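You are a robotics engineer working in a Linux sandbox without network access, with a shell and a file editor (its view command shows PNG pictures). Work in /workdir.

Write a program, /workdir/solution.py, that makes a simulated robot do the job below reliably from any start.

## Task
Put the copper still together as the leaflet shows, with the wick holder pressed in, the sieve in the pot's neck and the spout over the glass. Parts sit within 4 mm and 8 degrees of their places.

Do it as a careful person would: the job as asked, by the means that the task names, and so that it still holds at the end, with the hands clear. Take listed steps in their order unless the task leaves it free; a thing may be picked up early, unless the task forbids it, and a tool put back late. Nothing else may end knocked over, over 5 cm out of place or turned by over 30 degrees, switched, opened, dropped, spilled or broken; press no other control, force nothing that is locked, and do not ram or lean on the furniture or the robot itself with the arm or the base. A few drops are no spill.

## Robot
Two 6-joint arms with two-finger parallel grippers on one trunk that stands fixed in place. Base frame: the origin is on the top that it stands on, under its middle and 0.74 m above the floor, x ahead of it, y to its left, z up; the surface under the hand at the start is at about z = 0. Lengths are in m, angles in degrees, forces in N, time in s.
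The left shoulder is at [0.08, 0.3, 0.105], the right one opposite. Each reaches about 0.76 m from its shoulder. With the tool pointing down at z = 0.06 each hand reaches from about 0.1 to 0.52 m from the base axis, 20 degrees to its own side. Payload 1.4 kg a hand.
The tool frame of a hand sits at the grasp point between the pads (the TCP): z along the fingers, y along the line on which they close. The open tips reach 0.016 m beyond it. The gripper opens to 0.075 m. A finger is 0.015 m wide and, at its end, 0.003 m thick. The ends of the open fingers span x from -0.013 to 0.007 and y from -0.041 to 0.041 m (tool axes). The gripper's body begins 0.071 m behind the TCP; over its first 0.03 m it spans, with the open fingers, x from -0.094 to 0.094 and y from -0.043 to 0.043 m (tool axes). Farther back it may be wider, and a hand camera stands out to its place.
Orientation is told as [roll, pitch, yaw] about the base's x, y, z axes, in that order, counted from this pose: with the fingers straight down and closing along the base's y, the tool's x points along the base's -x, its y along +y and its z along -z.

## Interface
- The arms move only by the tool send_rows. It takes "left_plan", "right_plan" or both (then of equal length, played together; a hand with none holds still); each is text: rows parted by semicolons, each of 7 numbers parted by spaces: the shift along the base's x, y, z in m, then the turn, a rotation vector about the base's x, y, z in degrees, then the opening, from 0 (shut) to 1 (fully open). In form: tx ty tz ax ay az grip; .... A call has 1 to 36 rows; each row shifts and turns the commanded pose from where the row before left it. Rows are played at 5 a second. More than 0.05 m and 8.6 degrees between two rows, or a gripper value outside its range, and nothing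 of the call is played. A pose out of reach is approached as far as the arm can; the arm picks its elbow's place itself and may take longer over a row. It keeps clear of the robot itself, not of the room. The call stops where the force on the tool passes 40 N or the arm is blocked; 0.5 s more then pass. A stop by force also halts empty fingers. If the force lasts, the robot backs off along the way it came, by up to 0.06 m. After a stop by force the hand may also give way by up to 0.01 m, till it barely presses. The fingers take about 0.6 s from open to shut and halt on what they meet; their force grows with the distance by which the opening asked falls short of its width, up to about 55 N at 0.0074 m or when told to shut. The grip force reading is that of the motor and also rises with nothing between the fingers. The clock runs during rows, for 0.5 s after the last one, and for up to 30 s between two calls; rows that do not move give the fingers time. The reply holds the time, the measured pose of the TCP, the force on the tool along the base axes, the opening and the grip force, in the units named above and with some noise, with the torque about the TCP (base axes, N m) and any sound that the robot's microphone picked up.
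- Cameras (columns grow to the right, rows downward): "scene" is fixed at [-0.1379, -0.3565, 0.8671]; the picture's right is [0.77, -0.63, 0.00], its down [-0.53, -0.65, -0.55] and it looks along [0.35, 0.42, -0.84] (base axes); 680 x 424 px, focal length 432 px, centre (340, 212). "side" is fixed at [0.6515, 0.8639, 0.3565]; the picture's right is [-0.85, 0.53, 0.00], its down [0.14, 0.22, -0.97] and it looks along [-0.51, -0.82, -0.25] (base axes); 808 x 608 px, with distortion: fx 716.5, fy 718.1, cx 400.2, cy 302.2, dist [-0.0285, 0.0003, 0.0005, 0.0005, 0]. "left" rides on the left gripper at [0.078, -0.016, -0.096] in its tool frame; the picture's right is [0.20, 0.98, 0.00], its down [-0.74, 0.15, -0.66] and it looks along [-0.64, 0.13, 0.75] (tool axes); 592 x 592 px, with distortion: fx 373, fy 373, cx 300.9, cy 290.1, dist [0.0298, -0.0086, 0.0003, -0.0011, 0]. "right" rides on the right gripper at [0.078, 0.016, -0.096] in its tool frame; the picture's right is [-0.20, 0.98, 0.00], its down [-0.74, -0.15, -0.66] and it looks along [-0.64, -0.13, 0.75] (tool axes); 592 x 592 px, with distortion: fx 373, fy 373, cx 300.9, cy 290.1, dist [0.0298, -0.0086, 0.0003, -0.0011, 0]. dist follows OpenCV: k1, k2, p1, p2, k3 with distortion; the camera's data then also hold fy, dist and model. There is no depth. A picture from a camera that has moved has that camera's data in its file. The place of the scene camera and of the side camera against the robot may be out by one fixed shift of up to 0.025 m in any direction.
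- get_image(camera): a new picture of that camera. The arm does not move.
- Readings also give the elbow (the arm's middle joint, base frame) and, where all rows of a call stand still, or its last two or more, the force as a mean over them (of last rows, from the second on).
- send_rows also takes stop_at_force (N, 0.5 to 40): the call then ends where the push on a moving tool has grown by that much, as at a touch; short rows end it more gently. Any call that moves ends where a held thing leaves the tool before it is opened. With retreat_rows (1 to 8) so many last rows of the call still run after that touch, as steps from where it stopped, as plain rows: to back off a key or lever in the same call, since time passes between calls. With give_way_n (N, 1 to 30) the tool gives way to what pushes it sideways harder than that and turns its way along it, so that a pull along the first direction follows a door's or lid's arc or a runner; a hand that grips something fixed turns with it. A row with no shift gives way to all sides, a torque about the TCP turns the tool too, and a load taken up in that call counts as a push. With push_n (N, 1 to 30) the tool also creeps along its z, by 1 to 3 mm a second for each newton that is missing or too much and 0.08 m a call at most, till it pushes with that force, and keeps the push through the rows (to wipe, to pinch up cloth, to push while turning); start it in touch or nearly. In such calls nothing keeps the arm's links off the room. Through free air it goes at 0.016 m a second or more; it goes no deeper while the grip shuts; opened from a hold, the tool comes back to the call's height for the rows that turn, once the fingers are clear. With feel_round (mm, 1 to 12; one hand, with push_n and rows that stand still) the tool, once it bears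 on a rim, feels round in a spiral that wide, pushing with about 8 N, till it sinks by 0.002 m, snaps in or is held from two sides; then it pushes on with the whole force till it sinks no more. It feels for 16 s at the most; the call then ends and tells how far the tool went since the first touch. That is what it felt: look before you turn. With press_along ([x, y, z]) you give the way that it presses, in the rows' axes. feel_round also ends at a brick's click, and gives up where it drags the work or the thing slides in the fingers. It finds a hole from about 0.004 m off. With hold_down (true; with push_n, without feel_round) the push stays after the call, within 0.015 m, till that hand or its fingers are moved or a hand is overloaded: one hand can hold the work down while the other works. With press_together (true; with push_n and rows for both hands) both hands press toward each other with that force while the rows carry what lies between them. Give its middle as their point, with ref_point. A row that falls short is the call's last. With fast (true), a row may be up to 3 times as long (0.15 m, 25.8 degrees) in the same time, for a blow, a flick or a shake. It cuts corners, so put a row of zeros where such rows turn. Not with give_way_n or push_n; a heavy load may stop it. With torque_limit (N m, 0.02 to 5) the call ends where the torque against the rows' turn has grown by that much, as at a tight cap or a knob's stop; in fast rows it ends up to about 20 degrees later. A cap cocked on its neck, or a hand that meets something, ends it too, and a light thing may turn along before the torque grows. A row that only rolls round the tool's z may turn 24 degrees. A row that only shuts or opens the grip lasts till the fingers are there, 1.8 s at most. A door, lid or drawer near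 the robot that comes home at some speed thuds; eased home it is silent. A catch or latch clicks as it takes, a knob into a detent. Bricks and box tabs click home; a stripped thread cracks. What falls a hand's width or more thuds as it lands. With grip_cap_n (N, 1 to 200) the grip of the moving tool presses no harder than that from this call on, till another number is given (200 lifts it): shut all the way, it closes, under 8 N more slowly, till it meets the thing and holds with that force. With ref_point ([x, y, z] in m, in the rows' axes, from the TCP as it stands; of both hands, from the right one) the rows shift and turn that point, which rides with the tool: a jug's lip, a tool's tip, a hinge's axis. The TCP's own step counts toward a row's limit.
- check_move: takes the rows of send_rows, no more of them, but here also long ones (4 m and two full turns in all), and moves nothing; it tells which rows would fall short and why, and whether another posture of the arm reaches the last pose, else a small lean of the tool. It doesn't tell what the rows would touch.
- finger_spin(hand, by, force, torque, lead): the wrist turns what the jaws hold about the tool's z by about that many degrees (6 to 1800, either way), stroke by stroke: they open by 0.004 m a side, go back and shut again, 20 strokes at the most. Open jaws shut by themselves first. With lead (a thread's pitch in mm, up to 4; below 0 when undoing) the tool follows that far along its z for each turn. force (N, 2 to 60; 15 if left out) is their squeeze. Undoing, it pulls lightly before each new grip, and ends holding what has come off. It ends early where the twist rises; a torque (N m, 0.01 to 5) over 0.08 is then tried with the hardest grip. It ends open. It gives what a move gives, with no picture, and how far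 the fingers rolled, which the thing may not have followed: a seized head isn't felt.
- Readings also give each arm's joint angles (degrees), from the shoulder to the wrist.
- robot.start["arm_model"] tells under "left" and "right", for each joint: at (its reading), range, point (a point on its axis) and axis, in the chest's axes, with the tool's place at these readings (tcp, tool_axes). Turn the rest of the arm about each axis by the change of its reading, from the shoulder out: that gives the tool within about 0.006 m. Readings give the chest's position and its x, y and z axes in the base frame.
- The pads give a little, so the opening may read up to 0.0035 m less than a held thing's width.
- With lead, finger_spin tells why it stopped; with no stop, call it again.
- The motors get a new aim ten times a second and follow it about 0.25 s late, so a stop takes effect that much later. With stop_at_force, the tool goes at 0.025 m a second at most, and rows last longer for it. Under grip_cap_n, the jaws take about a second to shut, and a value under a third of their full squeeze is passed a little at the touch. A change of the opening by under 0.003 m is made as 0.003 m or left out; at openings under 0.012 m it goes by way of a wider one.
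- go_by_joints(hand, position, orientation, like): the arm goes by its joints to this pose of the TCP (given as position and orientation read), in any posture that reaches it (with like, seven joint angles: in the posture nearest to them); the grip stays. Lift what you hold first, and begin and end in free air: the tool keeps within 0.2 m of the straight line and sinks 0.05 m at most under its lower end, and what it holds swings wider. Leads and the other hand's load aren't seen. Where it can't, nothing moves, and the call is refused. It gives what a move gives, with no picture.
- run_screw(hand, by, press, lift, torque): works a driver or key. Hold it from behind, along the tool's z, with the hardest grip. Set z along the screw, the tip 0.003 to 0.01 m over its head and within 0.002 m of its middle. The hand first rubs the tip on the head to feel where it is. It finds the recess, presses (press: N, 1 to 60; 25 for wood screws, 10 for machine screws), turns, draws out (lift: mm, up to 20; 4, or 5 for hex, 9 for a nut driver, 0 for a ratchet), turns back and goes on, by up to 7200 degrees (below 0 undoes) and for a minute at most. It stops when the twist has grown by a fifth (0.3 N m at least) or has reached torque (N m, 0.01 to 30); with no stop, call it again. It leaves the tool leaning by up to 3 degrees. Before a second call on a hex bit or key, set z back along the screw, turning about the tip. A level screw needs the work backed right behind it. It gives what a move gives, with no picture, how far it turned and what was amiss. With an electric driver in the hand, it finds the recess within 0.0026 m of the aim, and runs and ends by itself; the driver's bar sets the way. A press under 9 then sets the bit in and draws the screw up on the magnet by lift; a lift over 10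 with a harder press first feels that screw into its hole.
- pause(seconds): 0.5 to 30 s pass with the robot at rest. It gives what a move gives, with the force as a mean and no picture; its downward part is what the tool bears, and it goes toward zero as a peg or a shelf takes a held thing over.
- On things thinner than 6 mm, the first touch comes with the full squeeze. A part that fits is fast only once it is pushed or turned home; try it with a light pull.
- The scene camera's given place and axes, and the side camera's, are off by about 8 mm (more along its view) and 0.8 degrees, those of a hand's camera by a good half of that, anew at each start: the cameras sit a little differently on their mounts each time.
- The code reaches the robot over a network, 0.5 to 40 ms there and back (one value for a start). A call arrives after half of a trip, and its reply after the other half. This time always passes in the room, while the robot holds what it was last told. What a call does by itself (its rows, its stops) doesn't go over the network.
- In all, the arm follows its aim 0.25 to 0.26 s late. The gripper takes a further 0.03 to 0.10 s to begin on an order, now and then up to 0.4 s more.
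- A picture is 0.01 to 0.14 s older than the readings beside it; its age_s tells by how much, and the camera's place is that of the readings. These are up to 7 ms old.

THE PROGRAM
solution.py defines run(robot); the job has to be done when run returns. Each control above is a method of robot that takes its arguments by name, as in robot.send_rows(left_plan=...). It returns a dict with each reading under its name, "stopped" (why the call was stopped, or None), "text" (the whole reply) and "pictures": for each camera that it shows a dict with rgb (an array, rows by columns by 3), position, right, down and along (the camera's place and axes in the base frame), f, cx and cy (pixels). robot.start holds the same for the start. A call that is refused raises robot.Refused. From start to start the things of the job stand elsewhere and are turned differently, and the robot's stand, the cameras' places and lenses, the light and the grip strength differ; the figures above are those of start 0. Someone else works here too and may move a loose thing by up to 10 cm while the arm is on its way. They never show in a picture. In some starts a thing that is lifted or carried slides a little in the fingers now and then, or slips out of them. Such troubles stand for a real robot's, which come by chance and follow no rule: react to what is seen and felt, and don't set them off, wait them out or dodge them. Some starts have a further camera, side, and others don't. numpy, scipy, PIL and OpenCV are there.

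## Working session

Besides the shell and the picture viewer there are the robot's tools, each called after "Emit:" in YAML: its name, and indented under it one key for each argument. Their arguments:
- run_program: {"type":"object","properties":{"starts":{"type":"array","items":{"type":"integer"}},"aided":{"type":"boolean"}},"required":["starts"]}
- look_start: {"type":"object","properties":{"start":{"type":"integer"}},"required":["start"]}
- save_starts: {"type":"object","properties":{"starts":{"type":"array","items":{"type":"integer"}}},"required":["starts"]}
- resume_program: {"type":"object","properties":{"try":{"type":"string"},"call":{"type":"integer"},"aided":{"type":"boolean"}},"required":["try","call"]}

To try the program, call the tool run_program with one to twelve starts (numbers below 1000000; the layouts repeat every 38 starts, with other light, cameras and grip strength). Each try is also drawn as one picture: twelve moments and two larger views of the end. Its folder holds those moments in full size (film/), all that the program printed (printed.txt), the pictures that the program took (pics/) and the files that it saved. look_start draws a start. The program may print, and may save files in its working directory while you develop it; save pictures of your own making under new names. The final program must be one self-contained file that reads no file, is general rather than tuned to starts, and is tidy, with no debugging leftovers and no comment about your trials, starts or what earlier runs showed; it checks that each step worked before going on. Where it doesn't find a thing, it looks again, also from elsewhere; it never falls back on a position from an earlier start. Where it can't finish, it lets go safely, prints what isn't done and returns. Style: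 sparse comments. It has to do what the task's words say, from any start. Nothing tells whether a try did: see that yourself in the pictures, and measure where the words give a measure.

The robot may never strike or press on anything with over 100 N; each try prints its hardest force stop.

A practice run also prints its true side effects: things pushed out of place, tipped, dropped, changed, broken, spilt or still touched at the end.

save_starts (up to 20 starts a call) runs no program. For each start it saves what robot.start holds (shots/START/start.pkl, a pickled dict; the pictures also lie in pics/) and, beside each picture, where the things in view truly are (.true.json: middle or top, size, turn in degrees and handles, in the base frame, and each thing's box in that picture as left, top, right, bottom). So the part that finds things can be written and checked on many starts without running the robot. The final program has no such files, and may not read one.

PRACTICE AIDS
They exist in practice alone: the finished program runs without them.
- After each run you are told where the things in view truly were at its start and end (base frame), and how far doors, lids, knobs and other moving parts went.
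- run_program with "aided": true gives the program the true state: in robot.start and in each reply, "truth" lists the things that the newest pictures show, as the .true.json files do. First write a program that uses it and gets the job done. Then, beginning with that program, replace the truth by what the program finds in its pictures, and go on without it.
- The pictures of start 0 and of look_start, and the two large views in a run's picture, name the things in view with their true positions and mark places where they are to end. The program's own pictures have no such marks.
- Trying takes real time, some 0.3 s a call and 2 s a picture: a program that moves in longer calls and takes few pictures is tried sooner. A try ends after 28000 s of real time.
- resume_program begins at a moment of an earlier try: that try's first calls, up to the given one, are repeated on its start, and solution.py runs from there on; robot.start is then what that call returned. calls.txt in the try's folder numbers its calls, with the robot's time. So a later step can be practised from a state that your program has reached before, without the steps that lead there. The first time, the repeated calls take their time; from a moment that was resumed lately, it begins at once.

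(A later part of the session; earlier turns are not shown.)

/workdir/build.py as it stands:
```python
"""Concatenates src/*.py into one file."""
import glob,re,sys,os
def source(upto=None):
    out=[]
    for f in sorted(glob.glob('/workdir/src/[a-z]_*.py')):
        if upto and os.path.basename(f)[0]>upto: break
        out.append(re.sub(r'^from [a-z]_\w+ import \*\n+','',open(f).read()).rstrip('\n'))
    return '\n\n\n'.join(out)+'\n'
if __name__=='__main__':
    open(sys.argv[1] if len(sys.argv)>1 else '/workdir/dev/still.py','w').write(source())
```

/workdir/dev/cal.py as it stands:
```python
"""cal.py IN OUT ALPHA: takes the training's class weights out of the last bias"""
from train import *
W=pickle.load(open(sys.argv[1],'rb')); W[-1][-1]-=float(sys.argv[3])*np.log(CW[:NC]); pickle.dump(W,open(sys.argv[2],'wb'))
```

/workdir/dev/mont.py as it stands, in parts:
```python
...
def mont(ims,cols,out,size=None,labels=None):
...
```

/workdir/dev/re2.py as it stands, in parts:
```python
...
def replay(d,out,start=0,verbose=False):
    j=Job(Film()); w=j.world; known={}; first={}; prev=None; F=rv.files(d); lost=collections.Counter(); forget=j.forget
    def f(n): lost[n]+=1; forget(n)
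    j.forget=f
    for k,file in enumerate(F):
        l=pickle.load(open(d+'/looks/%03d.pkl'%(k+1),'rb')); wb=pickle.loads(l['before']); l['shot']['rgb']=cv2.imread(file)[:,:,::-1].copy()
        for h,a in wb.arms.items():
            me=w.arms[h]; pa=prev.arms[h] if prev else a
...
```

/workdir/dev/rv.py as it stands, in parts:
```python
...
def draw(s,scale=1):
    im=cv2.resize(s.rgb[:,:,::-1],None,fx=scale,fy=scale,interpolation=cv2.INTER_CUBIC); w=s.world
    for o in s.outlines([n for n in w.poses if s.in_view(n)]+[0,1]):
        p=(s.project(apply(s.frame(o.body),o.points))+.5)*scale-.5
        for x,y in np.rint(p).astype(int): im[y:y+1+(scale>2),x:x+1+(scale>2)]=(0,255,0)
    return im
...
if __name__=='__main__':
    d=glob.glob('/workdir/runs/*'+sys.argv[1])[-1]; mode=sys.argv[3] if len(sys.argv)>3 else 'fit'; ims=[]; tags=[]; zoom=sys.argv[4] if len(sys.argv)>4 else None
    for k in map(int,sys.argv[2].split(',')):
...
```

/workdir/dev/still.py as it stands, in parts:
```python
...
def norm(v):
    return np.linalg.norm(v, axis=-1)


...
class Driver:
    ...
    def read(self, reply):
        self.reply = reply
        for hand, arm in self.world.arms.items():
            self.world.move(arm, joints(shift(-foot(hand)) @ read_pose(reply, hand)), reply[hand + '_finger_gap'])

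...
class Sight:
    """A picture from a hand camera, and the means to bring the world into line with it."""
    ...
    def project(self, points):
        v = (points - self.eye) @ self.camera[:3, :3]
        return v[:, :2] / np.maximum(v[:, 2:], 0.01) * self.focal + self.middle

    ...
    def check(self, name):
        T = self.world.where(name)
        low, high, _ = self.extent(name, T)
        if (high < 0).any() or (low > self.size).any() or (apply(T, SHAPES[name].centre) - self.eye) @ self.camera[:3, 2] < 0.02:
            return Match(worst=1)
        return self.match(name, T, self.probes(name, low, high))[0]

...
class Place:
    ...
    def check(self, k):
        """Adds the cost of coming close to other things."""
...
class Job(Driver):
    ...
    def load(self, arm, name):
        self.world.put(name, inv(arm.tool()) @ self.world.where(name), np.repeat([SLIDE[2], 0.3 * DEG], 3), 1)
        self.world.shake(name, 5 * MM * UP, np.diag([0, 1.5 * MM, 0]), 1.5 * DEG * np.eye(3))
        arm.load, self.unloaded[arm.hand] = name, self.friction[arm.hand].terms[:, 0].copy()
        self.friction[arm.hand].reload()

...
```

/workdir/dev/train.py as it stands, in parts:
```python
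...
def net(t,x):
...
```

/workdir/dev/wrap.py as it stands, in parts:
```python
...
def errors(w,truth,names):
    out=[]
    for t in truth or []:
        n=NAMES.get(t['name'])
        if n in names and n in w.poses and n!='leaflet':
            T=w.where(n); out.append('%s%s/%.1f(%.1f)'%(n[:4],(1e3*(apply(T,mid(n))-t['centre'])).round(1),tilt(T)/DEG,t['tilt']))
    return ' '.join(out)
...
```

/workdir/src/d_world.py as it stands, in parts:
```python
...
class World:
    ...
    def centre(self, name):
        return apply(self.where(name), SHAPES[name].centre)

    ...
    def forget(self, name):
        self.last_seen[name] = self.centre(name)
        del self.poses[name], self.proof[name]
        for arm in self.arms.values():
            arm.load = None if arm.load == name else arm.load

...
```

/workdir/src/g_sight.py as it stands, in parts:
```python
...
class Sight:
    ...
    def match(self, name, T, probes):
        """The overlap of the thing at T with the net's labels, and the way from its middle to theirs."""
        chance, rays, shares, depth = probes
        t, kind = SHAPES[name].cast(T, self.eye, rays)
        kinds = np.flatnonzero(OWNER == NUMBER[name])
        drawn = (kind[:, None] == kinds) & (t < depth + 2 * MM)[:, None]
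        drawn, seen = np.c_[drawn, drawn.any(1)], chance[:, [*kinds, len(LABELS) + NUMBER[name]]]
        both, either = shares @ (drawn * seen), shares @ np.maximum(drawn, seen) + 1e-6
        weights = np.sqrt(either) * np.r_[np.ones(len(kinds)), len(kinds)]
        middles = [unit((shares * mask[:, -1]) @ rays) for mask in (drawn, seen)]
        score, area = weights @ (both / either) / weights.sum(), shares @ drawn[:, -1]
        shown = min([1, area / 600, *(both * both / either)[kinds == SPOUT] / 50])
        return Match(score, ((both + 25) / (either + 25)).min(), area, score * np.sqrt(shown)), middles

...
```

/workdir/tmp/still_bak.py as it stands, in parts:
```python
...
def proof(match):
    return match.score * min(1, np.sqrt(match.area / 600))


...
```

```bash
cd /workdir && sed -i 's/\*(both \* both \/ either)\[kinds == SPOUT\]/*(both * both \/ either)[:-1][kinds == SPOUT]/' src/g_sight.py && python3 build.py; cd dev; (python3 re2.py '024_start15[37]' '024_start161' > ../tmp/r0.txt 2>&1 &); python3 re2.py '024_start15[258]' '024_start163'; sleep 5; cat ../tmp/r0.txt
```

```text
152 110 coil score 0.00 coil[ 2.4 -1.5  0.9]/90.0(90.0)
155 50 wick score 0.02 wick[ 3.3 -0.6  0.6]/2.3(2.0)
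155 99 dome score 0.00 dome[1.  0.2 0.6]/1.6(1.0)
158 11 burner score 0.29 burn[ 2.2  0.4 -0.4]/0.6(1.0)
158 12 burner score 0.00 burn[2.4 0.2 0.1]/0.7(1.0)
163 13 burner score 0.04 burn[ 2.6 -1.  -0.2]/0.4(1.0)
163 65 column score 0.00 colu[ 5.1 -1.1 -0.2]/0.5(0.0)
burner       12 mean [ 0.4 -0.1 -0.1] rms [0.5 0.5 0.4] max [1.  1.1 0.9] score 0.00 0.91
wick         28 mean [ 0.6 -0.1 -0.1] rms [1.2 0.5 0.4] max [2.2 1.2 0.9] score 0.02 0.77
trivet       12 mean [ 0.2  0.5 -0. ] rms [0.5 0.6 0.4] max [1.1 0.9 0.8] score 0.81 0.88
pot          14 mean [0.2 0.1 0.2] rms [0.6 0.4 0.6] max [1.6 0.6 1.4] score 0.91 0.94
sieve        12 mean [ 1.1 -0.1 -0.3] rms [1.4 0.5 0.5] max [2.4 0.9 0.8] score 0.80 0.89
column       15 mean [-0.1  0.1 -0.1] rms [0.7 0.4 0.5] max [1.6 1.  0.7] score 0.00 0.85
dome         14 mean [0.  0.2 0.1] rms [0.8 0.5 0.5] max [1.6 1.2 0.9] score 0.00 0.90
glass        62 mean [-0.4  0.4  0.8] rms [0.9 0.8 0.9] max [2.4 2.5 1.6] score 0.68 0.80
pail         15 mean [ 0.5 -0.4  0.1] rms [1.1 1.8 0.9] max [2.1 6.4 1.9] score 0.65 0.93
coil         46 mean [-0.6 -0.5  0.3] rms [0.9 0.7 1. ] max [1.9 1.4 2.8] score 0.00 0.73
pipe         66 mean [-1.1  0.4 -0.4] rms [1.3 0.7 0.6] max [2.8 1.5 1.3] score 0.65 0.79
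thermometer   4 mean [-0.6 -0.5  0.4] rms [0.7 0.6 0.5] max [0.9 0.9 0.6] score 0.59 0.66
all rms [1.01, 0.74, 0.71] [{'sieve': 1, 'thermometer': 1}, {'sieve': 1, 'glass': 2, 'thermometer': 1}, {'glass': 2, 'thermometer': 1}, {'wick': 1, 'column': 1}] [ 0.  1.  1.  1.  1.  1.  1.  1. -0. -0. -0.  0. -2. -2. -1.] 471s
153 66 column score 0.00 colu[-3.4 -2.7 -0.5]/0.6(0.0)
157 38 wick score 0.00 wick[-8.4 -2.7 -0.4]/90.1(90.0)
157 39 wick score 0.00 wick[-8.4 -3.1  0.3]/90.3(90.0)
161 72 column score 0.00 colu[-10.7   3.8   0.2]/1.3(1.0)
burner        9 mean [ 0.3  0.5 -0.5] rms [0.6 0.7 0.7] max [1.4 1.  1.2] score 0.90 0.92
wick         11 mean [ 0.1 -0.   0.4] rms [0.6 0.2 0.7] max [1.2 0.4 1.7] score 0.00 0.80
trivet        9 mean [ 0.4  0.5 -0.4] rms [0.7 0.6 0.6] max [1.3 1.2 1.2] score 0.81 0.86
pot           9 mean [ 0.7  0.1 -0.5] rms [0.9 0.4 0.7] max [1.2 0.8 1.2] score 0.94 0.95
sieve        11 mean [ 0.9 -0.  -0.2] rms [1.  0.4 0.4] max [2.  0.7 0.7] score 0.69 0.87
column       11 mean [ 0.5  0.1 -0.2] rms [0.8 0.5 0.4] max [1.5 1.  0.7] score 0.00 0.92
dome          9 mean [ 0.4  0.4 -0.1] rms [1.  0.9 0.5] max [1.7 2.  0.7] score 0.86 0.89
glass         9 mean [-0.2  0.3 -0.6] rms [0.6 0.6 0.8] max [1.  1.1 1.5] score 0.76 0.85
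pail         13 mean [ 0.3 -0.3 -0.3] rms [0.7 2.  0.9] max [1.2 7.  2.6] score 0.87 0.92
coil         84 mean [-0.1 -0.3  0. ] rms [1.  0.6 1.1] max [2.6 1.7 2.8] score 0.58 0.71
pipe         27 mean [-2.   0.1  0.1] rms [2.1 0.6 0.3] max [3.  1.3 0.7] score 0.70 0.83
all rms [1.12, 0.77, 0.82] [{'glass': 1, 'thermometer': 1, 'pipe': 2}, {'column': 1, 'pail': 4, 'sieve': 1, 'pot': 1, 'dome': 1, 'glass': 1}, {'pipe': 1}] [  -1.   -0.   -1.    1.   92.   93.   91.   90.   90.   91. -113. -114. -113.] 426s
```

```bash
cd /workdir/dev && cat > sm.py <<'E'
"""sm.py RUNGLOB: one line for each run: steps with their picture counts, and troubles"""
import sys,glob,re,itertools
for d in sorted(glob.glob('/workdir/runs/'+sys.argv[1])):
    out=[]; cur=None; n=0; part=None
    def flush():
        global n
        if cur and n>{'P':5,'I':5,'L':2,'X':3,'S':0,'?':0}[cur]: out.append('%s%s%d'%((part or '')[:4],cur,n))
        n=0
    cur='S'
    for l in open(d+'/log.txt'):
        w=l.split()
        if not w: continue
        if w[0]=='pic': n+=1
        elif w[0]=='ADVANCE': flush(); part=w[1]; cur='S'
        elif w[0] in('pick','insert','lay','press','inspect','review'):
            flush(); cur={'pick':'P','insert':'I','lay':'L','press':'X'}.get(w[0],'?')
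            if w[0]=='lay': out.append('lay')
        elif w[0]=='forget': out.append('-'+w[1][:4])
        elif w[0]=='!!': out.append('['+re.sub(r'\bthe ','',l[3:].strip())[:34]+']')
        elif w[0]=='Traceback': out.append('CRASH')
    flush(); print(d.split('start')[-1],' '.join(k if (c:=len(list(g)))==1 else '%s*%d'%(k,c) for k,g in itertools.groupby(out)))
E
python3 sm.py '024_*'; python3 rv.py 024_start158 11,12 both; cp ../tmp/a.jpg ../tmp/b.jpg;  awk '/ADVANCE coil/{f=1} f' ../runs/024_start157/log.txt | grep -v "no way" | sed -n 8,50p | sed 's/ r 0\..*coil:/ coil:/; s/ l 0\..*coil:/ coil:/' | cut -c1-150
```

```text
152 S12 lay -siev wickI6 wickS1 wick?1 -ther [column lies elsewhere] coluS1 [column lies elsewhere] [left arm was stopped: out of reach] pailI6 -ther coilS1 coilI9 coil?1*2 coilI6 pipeI27 pipe?1*2 [thermometer is not held well] therP6 [thermometer is not held well] therP6 ther?1*2 [still is put together] ther?1
153 S13 -glas trivS2 -ther sievS1 sievI6 -coil coluS1 pailI6 lay coilI9 coil?1*2 -pipe [pipe has slipped out of hand] -ther [right arm was stopped: out of reac] [no way to bring pipe to its place] pipeS28 [no way to bring pipe to its place]*13 [gave up on pipe] [not in place: pipe, thermometer]
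155 S12 [wick lies elsewhere]*3 lay [wick has slid in fingers] -siev -glas [wick has slid in fingers] wickI10 wickS1 wickI6 -glas*2 domeS1 [pail lies elsewhere] -ther coilI6 coil?1*2 coilI7 [pipe does not go in] pipeI15 [no way to bring pipe to its place]*14 [gave up on pipe] [no way to bring pipe to its place]*3 [not in place: pipe, thermometer]
157 S18 lay -pipe -coil wickS2 -siev wickS1 -pot -pail potS2 -dome -glas coluS1 -pail coluI6 coluS1 -pail domeS2 pail?1*2 [pail lies elsewhere] coilI9 coil?1*2 coilI7 coil?1*2 coilI7 coil?1*2 coilI8 coil?1*2 coilI6 coil?1*2 coilI6 coil?1*4 coilI6 coil?1*2 coilI6 [pipe does not go in] pipeI15 [no way to bring pipe to its place]*14 [gave up on pipe] [no way to bring pipe to its place]*3 [not in place: pipe, thermometer]
158 S6 -colu -coil burnS2 [wick lies elsewhere] lay wickL3 -glas wickS1 -ther trivS5 -glas domeI6 [glass does not go in] glasI15 lay -coil glasS2 [glass does not go in] glasI15 lay [glass does not go in] glasI15 lay glasI6 pail?1*2 [pail lies elsewhere] pail?1*2 lay coil?1*4 coilI6 coil?1 [pipe does not go in] pipeI15 [no way to bring pipe to its place]*14 [gave up on pipe] [no way to bring pipe to its place]*3 [not in place: pipe, thermometer]
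160 S8 wickI7 -coil trivS1 -pail potS1 -pail sievS1 -pail sievS1 -coil coluS1 -pail coluS1 -dome [dome has slipped out of hand] domeS5 -pail -pipe [dome is not held well] domeP6 domeS1 -dome [dome is not held well] domeP6 -pail [left arm was stopped: out of reach] -glas domeS47 [no way to bring dome to its place]*12 [gave up on dome] [no way to bring dome to its place]*3 [not in place: dome, glass, pail, c]
161 S14 lay -pipe wickI6 wickS1 wick?1 -pail -glas coluS1 coilI9 coil?1*2 coilI6 [pipe does not go in] pipeI15 [no way to bring pipe to its place]*14 [gave up on pipe] [no way to bring pipe to its place]*3 [not in place: pipe, thermometer]
163 S8 -wick burnS1 wickI10 -siev -colu potI6 potS1 -dome -glas coluS2 coluI7 glasI7 [pail lies elsewhere] lay [pipe does not go in] pipeI15 [no way to bring pipe to its place]*14 [gave up on pipe] [no way to bring pipe to its place]*3 [not in place: pipe, thermometer]
ADVANCE coil call 405 t 683 cpu 117
  plan coil right w 20 gap 34 d 0 seat lean None 53 0.0s
  insert coil 
  pic 128 c408 coil:0.60/7620 pot:0.39/4575 pail:0.23/2202 | pail[-6.6 -1.3 -0.1]/0.0(0.0) coil[-6.4 -0.9  1.8]/1.1(1.0)
  pic 129 c409 coil:0.55/7010 pot:0.32/5114 pail:0.17/2809 | pail[-6.6 -1.3 -0.1]/0.0(0.0) coil[-6.8 -1.   2.7]/1.3(1.0)
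  pic 130 c414 coil:0.59/7571 pot:0.25/5100 pail:0.23/2894 | pail[-6.6 -1.3 -0.1]/0.0(0.0) coil[-7.  -1.3  2.2]/0.2(0.0)
  pic 131 c415 coil:0.57/7314 pot:0.27/4337 pail:0.24/3087 | pail[-6.5 -1.3 -0.1]/0.0(0.0) coil[-7.1 -1.4  2.3]/0.2(0.0)
  pic 132 c417 coil:0.62/7506 dome:0.03/3148 pail:0.40/4237 | pail[-6.5 -1.3 -0.1]/0.0(0.0) coil[-7.9 -1.8  2.9]/0.5(1.0)
  pic 133 c418 coil:0.59/7477 dome:0.03/2545 pail:0.35/5265 | pail[-6.5 -1.3 -0.1]/0.0(0.0) coil[-7.8 -2.   2.9]/0.5(0.0)
  pic 134 c423 coil:0.59/7671 pail:0.37/6676 | pail[-6.5 -1.3 -0.1]/0.0(0.0) coil[-7.3 -2.   3. ]/0.2(0.0)
  pic 135 c424 coil:0.59/7691 pail:0.42/5516 | pail[-6.6 -1.3 -0.1]/0.0(0.0) coil[-6.3 -2.2  3.2]/1.2(0.0)
  release right 
  pic 136 c429 r 1.1s triv:0.31/130 coil:0.54/7771 dome:0.00/171 pail:0.45/11674 | pail[-6.4 -1.  -0.1]/0.0(0.0) coil[-2.6 -1.6  1.9]/4.8(0.0)
ADVANCE coil call 429 t 719 cpu 124
  inspect coil 
  pic 137 c431 r 1.1s coil:0.49/10083 pail:0.62/13394 | pail[-6.3 -1.1 -0.1]/0.0(0.0) coil[-3.  -2.1  1.5]/4.2(0.0)
  inspect coil 
  pic 138 c433 coil:0.53/7978 pail:0.64/14568 | pail[-6.3 -1.1 -0.1]/0.0(0.0) coil[-3.5 -1.4  1.3]/3.9(0.0)
  plan coil right w 18 gap 32 d 10 seat lean 41 38 0.1s
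  pick coil 
  pic 139 c435 coil:0.61/5383 pail:0.78/12191 | pail[-6.3 -1.1 -0.1]/0.0(0.0) coil[-3.4 -1.   0.5]/3.7(0.0)
  pic 140 c437 coil:0.55/8583 pail:0.80/24109 | pail[-6.3 -1.2 -0.2]/0.0(0.0) coil[-3.3 -1.   0.4]/3.8(0.0)
  pic 141 c440 coil:0.54/9546 pail:0.83/37041 | pail[-6.3 -1.2 -0.2]/0.1(0.0) coil[-3.3 -0.9  0.4]/3.7(0.0)
  pic 142 c444 coil:0.66/17180 pail:0.81/27028 | pail[-6.3 -1.3 -0.2]/0.1(0.0) coil[-4.5 -0.8 -0.4]/1.8(1.0)
ADVANCE coil call 444 t 742 cpu 130
  plan coil right w 21 gap 35 d 0 seat lean None 38 0.0s
  insert coil 
  pic 143 c446 coil:0.65/21440 pail:0.62/5205 | pail[-6.3 -1.3 -0.2]/0.0(0.0) coil[-5.2 -1.9 -0.5]/0.3(2.0)
  pic 144 c447 coil:0.62/22916 pail:0.60/5366 | pail[-6.3 -1.3 -0.2]/0.0(0.0) coil[-6.6 -2.4  0.3]/1.6(2.0)
  pic 145 c450 coil:0.67/22182 pail:0.69/6450 | pail[-6.3 -1.3 -0.2]/0.0(0.0) coil[-6.3 -2.  -0.1]/0.1(0.0)
  pic 146 c452 coil:0.69/22363 pail:0.69/21044 | pail[-6.4 -1.3 -0.2]/0.0(0.0) coil[-6.8 -2.1 -0.4]/0.3(1.0)
  pic 147 c456 coil:0.63/16841 pail:0.80/25656 | pail[-6.4 -1.4 -0.2]/0.1(0.0) coil[-6.8 -1.6 -0.5]/0.1(1.0)
  pic 148 c457 coil:0.66/18163 pail:0.78/25738 | pail[-6.4 -1.4 -0.2]/0.1(0.0) coil[-6.4 -1.3 -0.7]/0.4(1.0)
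  release right 
  pic 149 c462 coil:0.58/7690 pail:0.81/23849 | pail[-5.6 -2.2 -0.2]/0.1(0.0) coil[-3.3  0.3 -1.2]/1.9(0.0)
ADVANCE coil call 462 t 765 cpu 135
  inspect coil 
  pic 150 c464 r 1.2s triv:0.33/653 coil:0.33/6969 pail:0.52/13084 | pail[-5.6 -2.  -0.2]/0.0(0.0) coil[-3.4  0.4 -1.2]/1.9(0.0)
  inspect coil 
  pic 151 c466 r 1.3s colu:0.34/2790 coil:0.39/9911 dome:0.07/3661 pail:0.59/17784 | pail[-5.6 -2.  -0.2]/0.0(0.0) coil[-3.3  0.3 -1.2]/1.9(0.0)
  plan coil right w 18 gap 32 d 10 seat lean 39 38 0.1s
  pick coil 
  pic 152 c468 coil:0.57/4952 pail:0.75/11859 | pail[-5.6 -1.9 -0.2]/0.0(0.0) coil[-3.5 -0.5 -1.2]/2.2(0.0)
```

View /workdir/tmp/b.jpg

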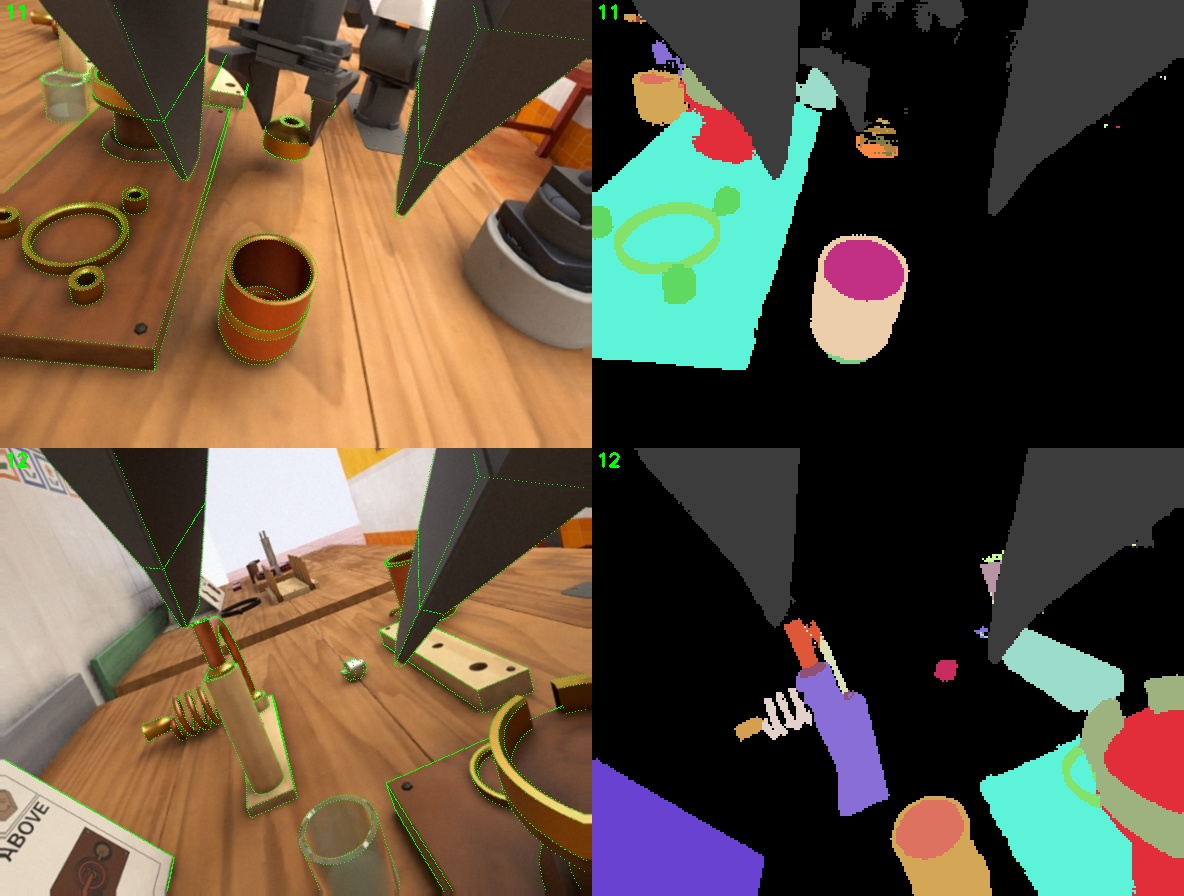

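```bash
cd /workdir/dev && python3 rv.py 024_start157 128,136,137,141 fit coil 130
```

```text
(no output)
```

View /workdir/tmp/a.jpg

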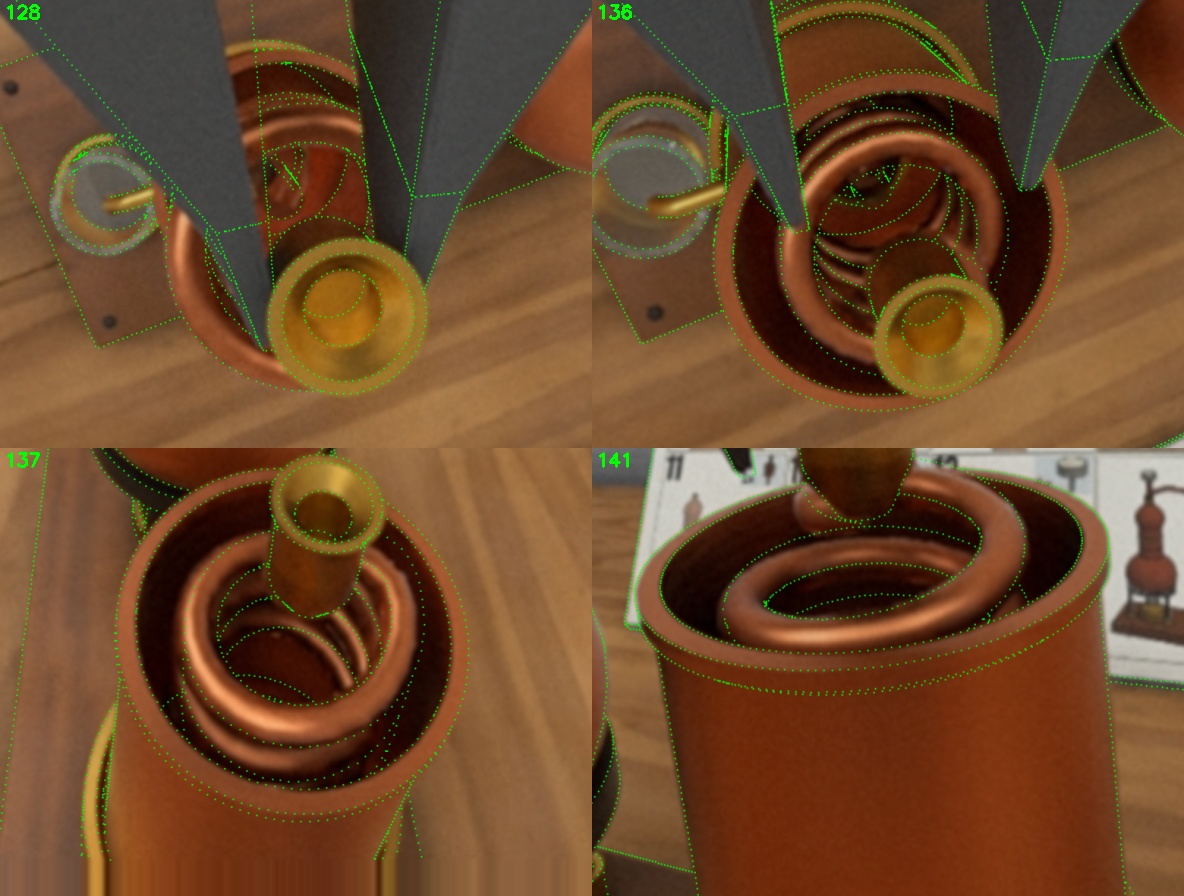

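```bash
cd /workdir/dev && python3 - <<'E'
p='re2.py'; s=open(p).read()
s=s.replace("    def f(n): lost[n]+=1; forget(n)\n","""    def f(n):
        lost[n]+=1; sg=Sight(w,w.arms[l['hand']],l['shot'],j.done); m=sg.check(n); c=sg.project(w.centre(n)[None])[0]
        builtins.print('LOST',d[-3:],k+1,n,'%.2f/%d'%(m.score,m.area),'dist %.2f proof %.2f'%(norm(w.centre(n)-sg.eye),w.proof[n]),c.round(),errors(w,l['truth'],[n]),flush=True)
        pickle.dump([cv2.getRectSubPix(im,(296,224),tuple(map(float,np.clip(c,[148,112],[444,336])))) for im in(rv.draw(sg),rv.net(sg))],open('/workdir/tmp/lost_%s_%03d.pkl'%(d[-3:],k+1),'wb')); forget(n)
""")
open(p,'w').write(s)
E
cat > lost.py <<'E'
import glob,pickle,mont
F=sorted(glob.glob('/workdir/tmp/lost_*.pkl'))[:15]
mont.mont([im[::-1,::-1].copy() for f in F for im in pickle.load(open(f,'rb'))],6,'/workdir/tmp/a.jpg',(296,224),[f[-11:-4] for f in F for _ in(0,1)])
E
python3 cal.py ../data/ema.pkl ../data/w.pkl 0.7; (python3 re2.py '024_start157' > ../tmp/r0.txt 2>&1 &); python3 re2.py '024_start15[35]' | grep LOST; sleep 5; grep LOST ../tmp/r0.txt; python3 lost.py
```

```text
LOST 153 37 glass 0.02/284 dist 0.64 proof 0.85 [392. 379.] glas[-6.  -2.9 -0. ]/0.0(0.0)
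LOST 153 51 thermometer 0.08/243 dist 0.46 proof 0.82 [ 29. 199.] ther[-4.7 -2.6 -0.8]/0.0(0.0)
LOST 153 83 thermometer 0.06/288 dist 0.23 proof 0.79 [237. 426.] ther[-4.6 -3.  -0.8]/0.0(0.0)
LOST 153 133 pipe 0.00/24705 dist 0.13 proof 0.60 [399. 171.] pipe[ -53.1 -335.2   85.1]/0.9(94.0)
LOST 153 135 coil 0.08/1517 dist 0.24 proof 0.62 [416. 238.] coil[-3.7 -2.2 -0.7]/0.1(0.0)
LOST 153 140 pipe 0.04/734 dist 0.50 proof 0.61 [318. 251.] pipe[-3.1 -0.6 -7.2]/93.2(94.0)
LOST 155 40 sieve 0.03/250 dist 0.27 proof 0.86 [381.  92.] siev[ 3.5  1.  -0.7]/0.0(0.0)
LOST 155 46 glass 0.11/261 dist 0.28 proof 0.70 [217. 164.] glas[13.9  2.6  0. ]/0.0(0.0)
LOST 155 75 glass 0.05/251 dist 0.34 proof 0.87 [413. 184.] glas[4.4 0.4 0.1]/0.1(0.0)
LOST 155 97 glass 0.00/264 dist 0.43 proof 0.86 [277. 184.] glas[4.6 0.3 0. ]/0.0(0.0)
LOST 155 116 thermometer 0.09/281 dist 0.35 proof 0.81 [145. 275.] ther[ 7.6  1.7 -0.8]/0.0(0.0)
LOST 157 38 pail 0.15/4009 dist 0.48 proof 0.00 [209. 261.] pail[-63.6  28.9  -0.2]/0.0(0.0)
LOST 157 44 sieve 0.14/663 dist 0.32 proof 0.90 [ 16. 205.] siev[-5.6 -1.4 -0.7]/0.0(0.0)
LOST 157 53 pot 0.10/392 dist 0.28 proof 0.95 [305. 360.] pot[-6.9 -0.8 -0. ]/0.0(0.0)
LOST 157 60 pail 0.03/360 dist 0.63 proof 0.00 [180. 331.] pail[-14.9 -21.9  -0.1]/0.0(0.0)
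LOST 157 70 dome 0.06/404 dist 0.52 proof 0.97 [308. 232.] dome[-7.5 -0.3 -0. ]/0.0(0.0)
LOST 157 77 glass 0.04/202 dist 0.38 proof 0.83 [200. 312.] glas[-6.4 -2.7 -0. ]/0.0(0.0)
LOST 157 79 pail 0.01/719 dist 0.65 proof 0.00 [220. 272.] pail[ -6.2 -16.1  -0.2]/0.0(0.0)
LOST 157 90 pail 0.09/2390 dist 0.63 proof 0.00 [231.  23.] pail[-18.9   5.3  -0.1]/0.0(0.0)
```

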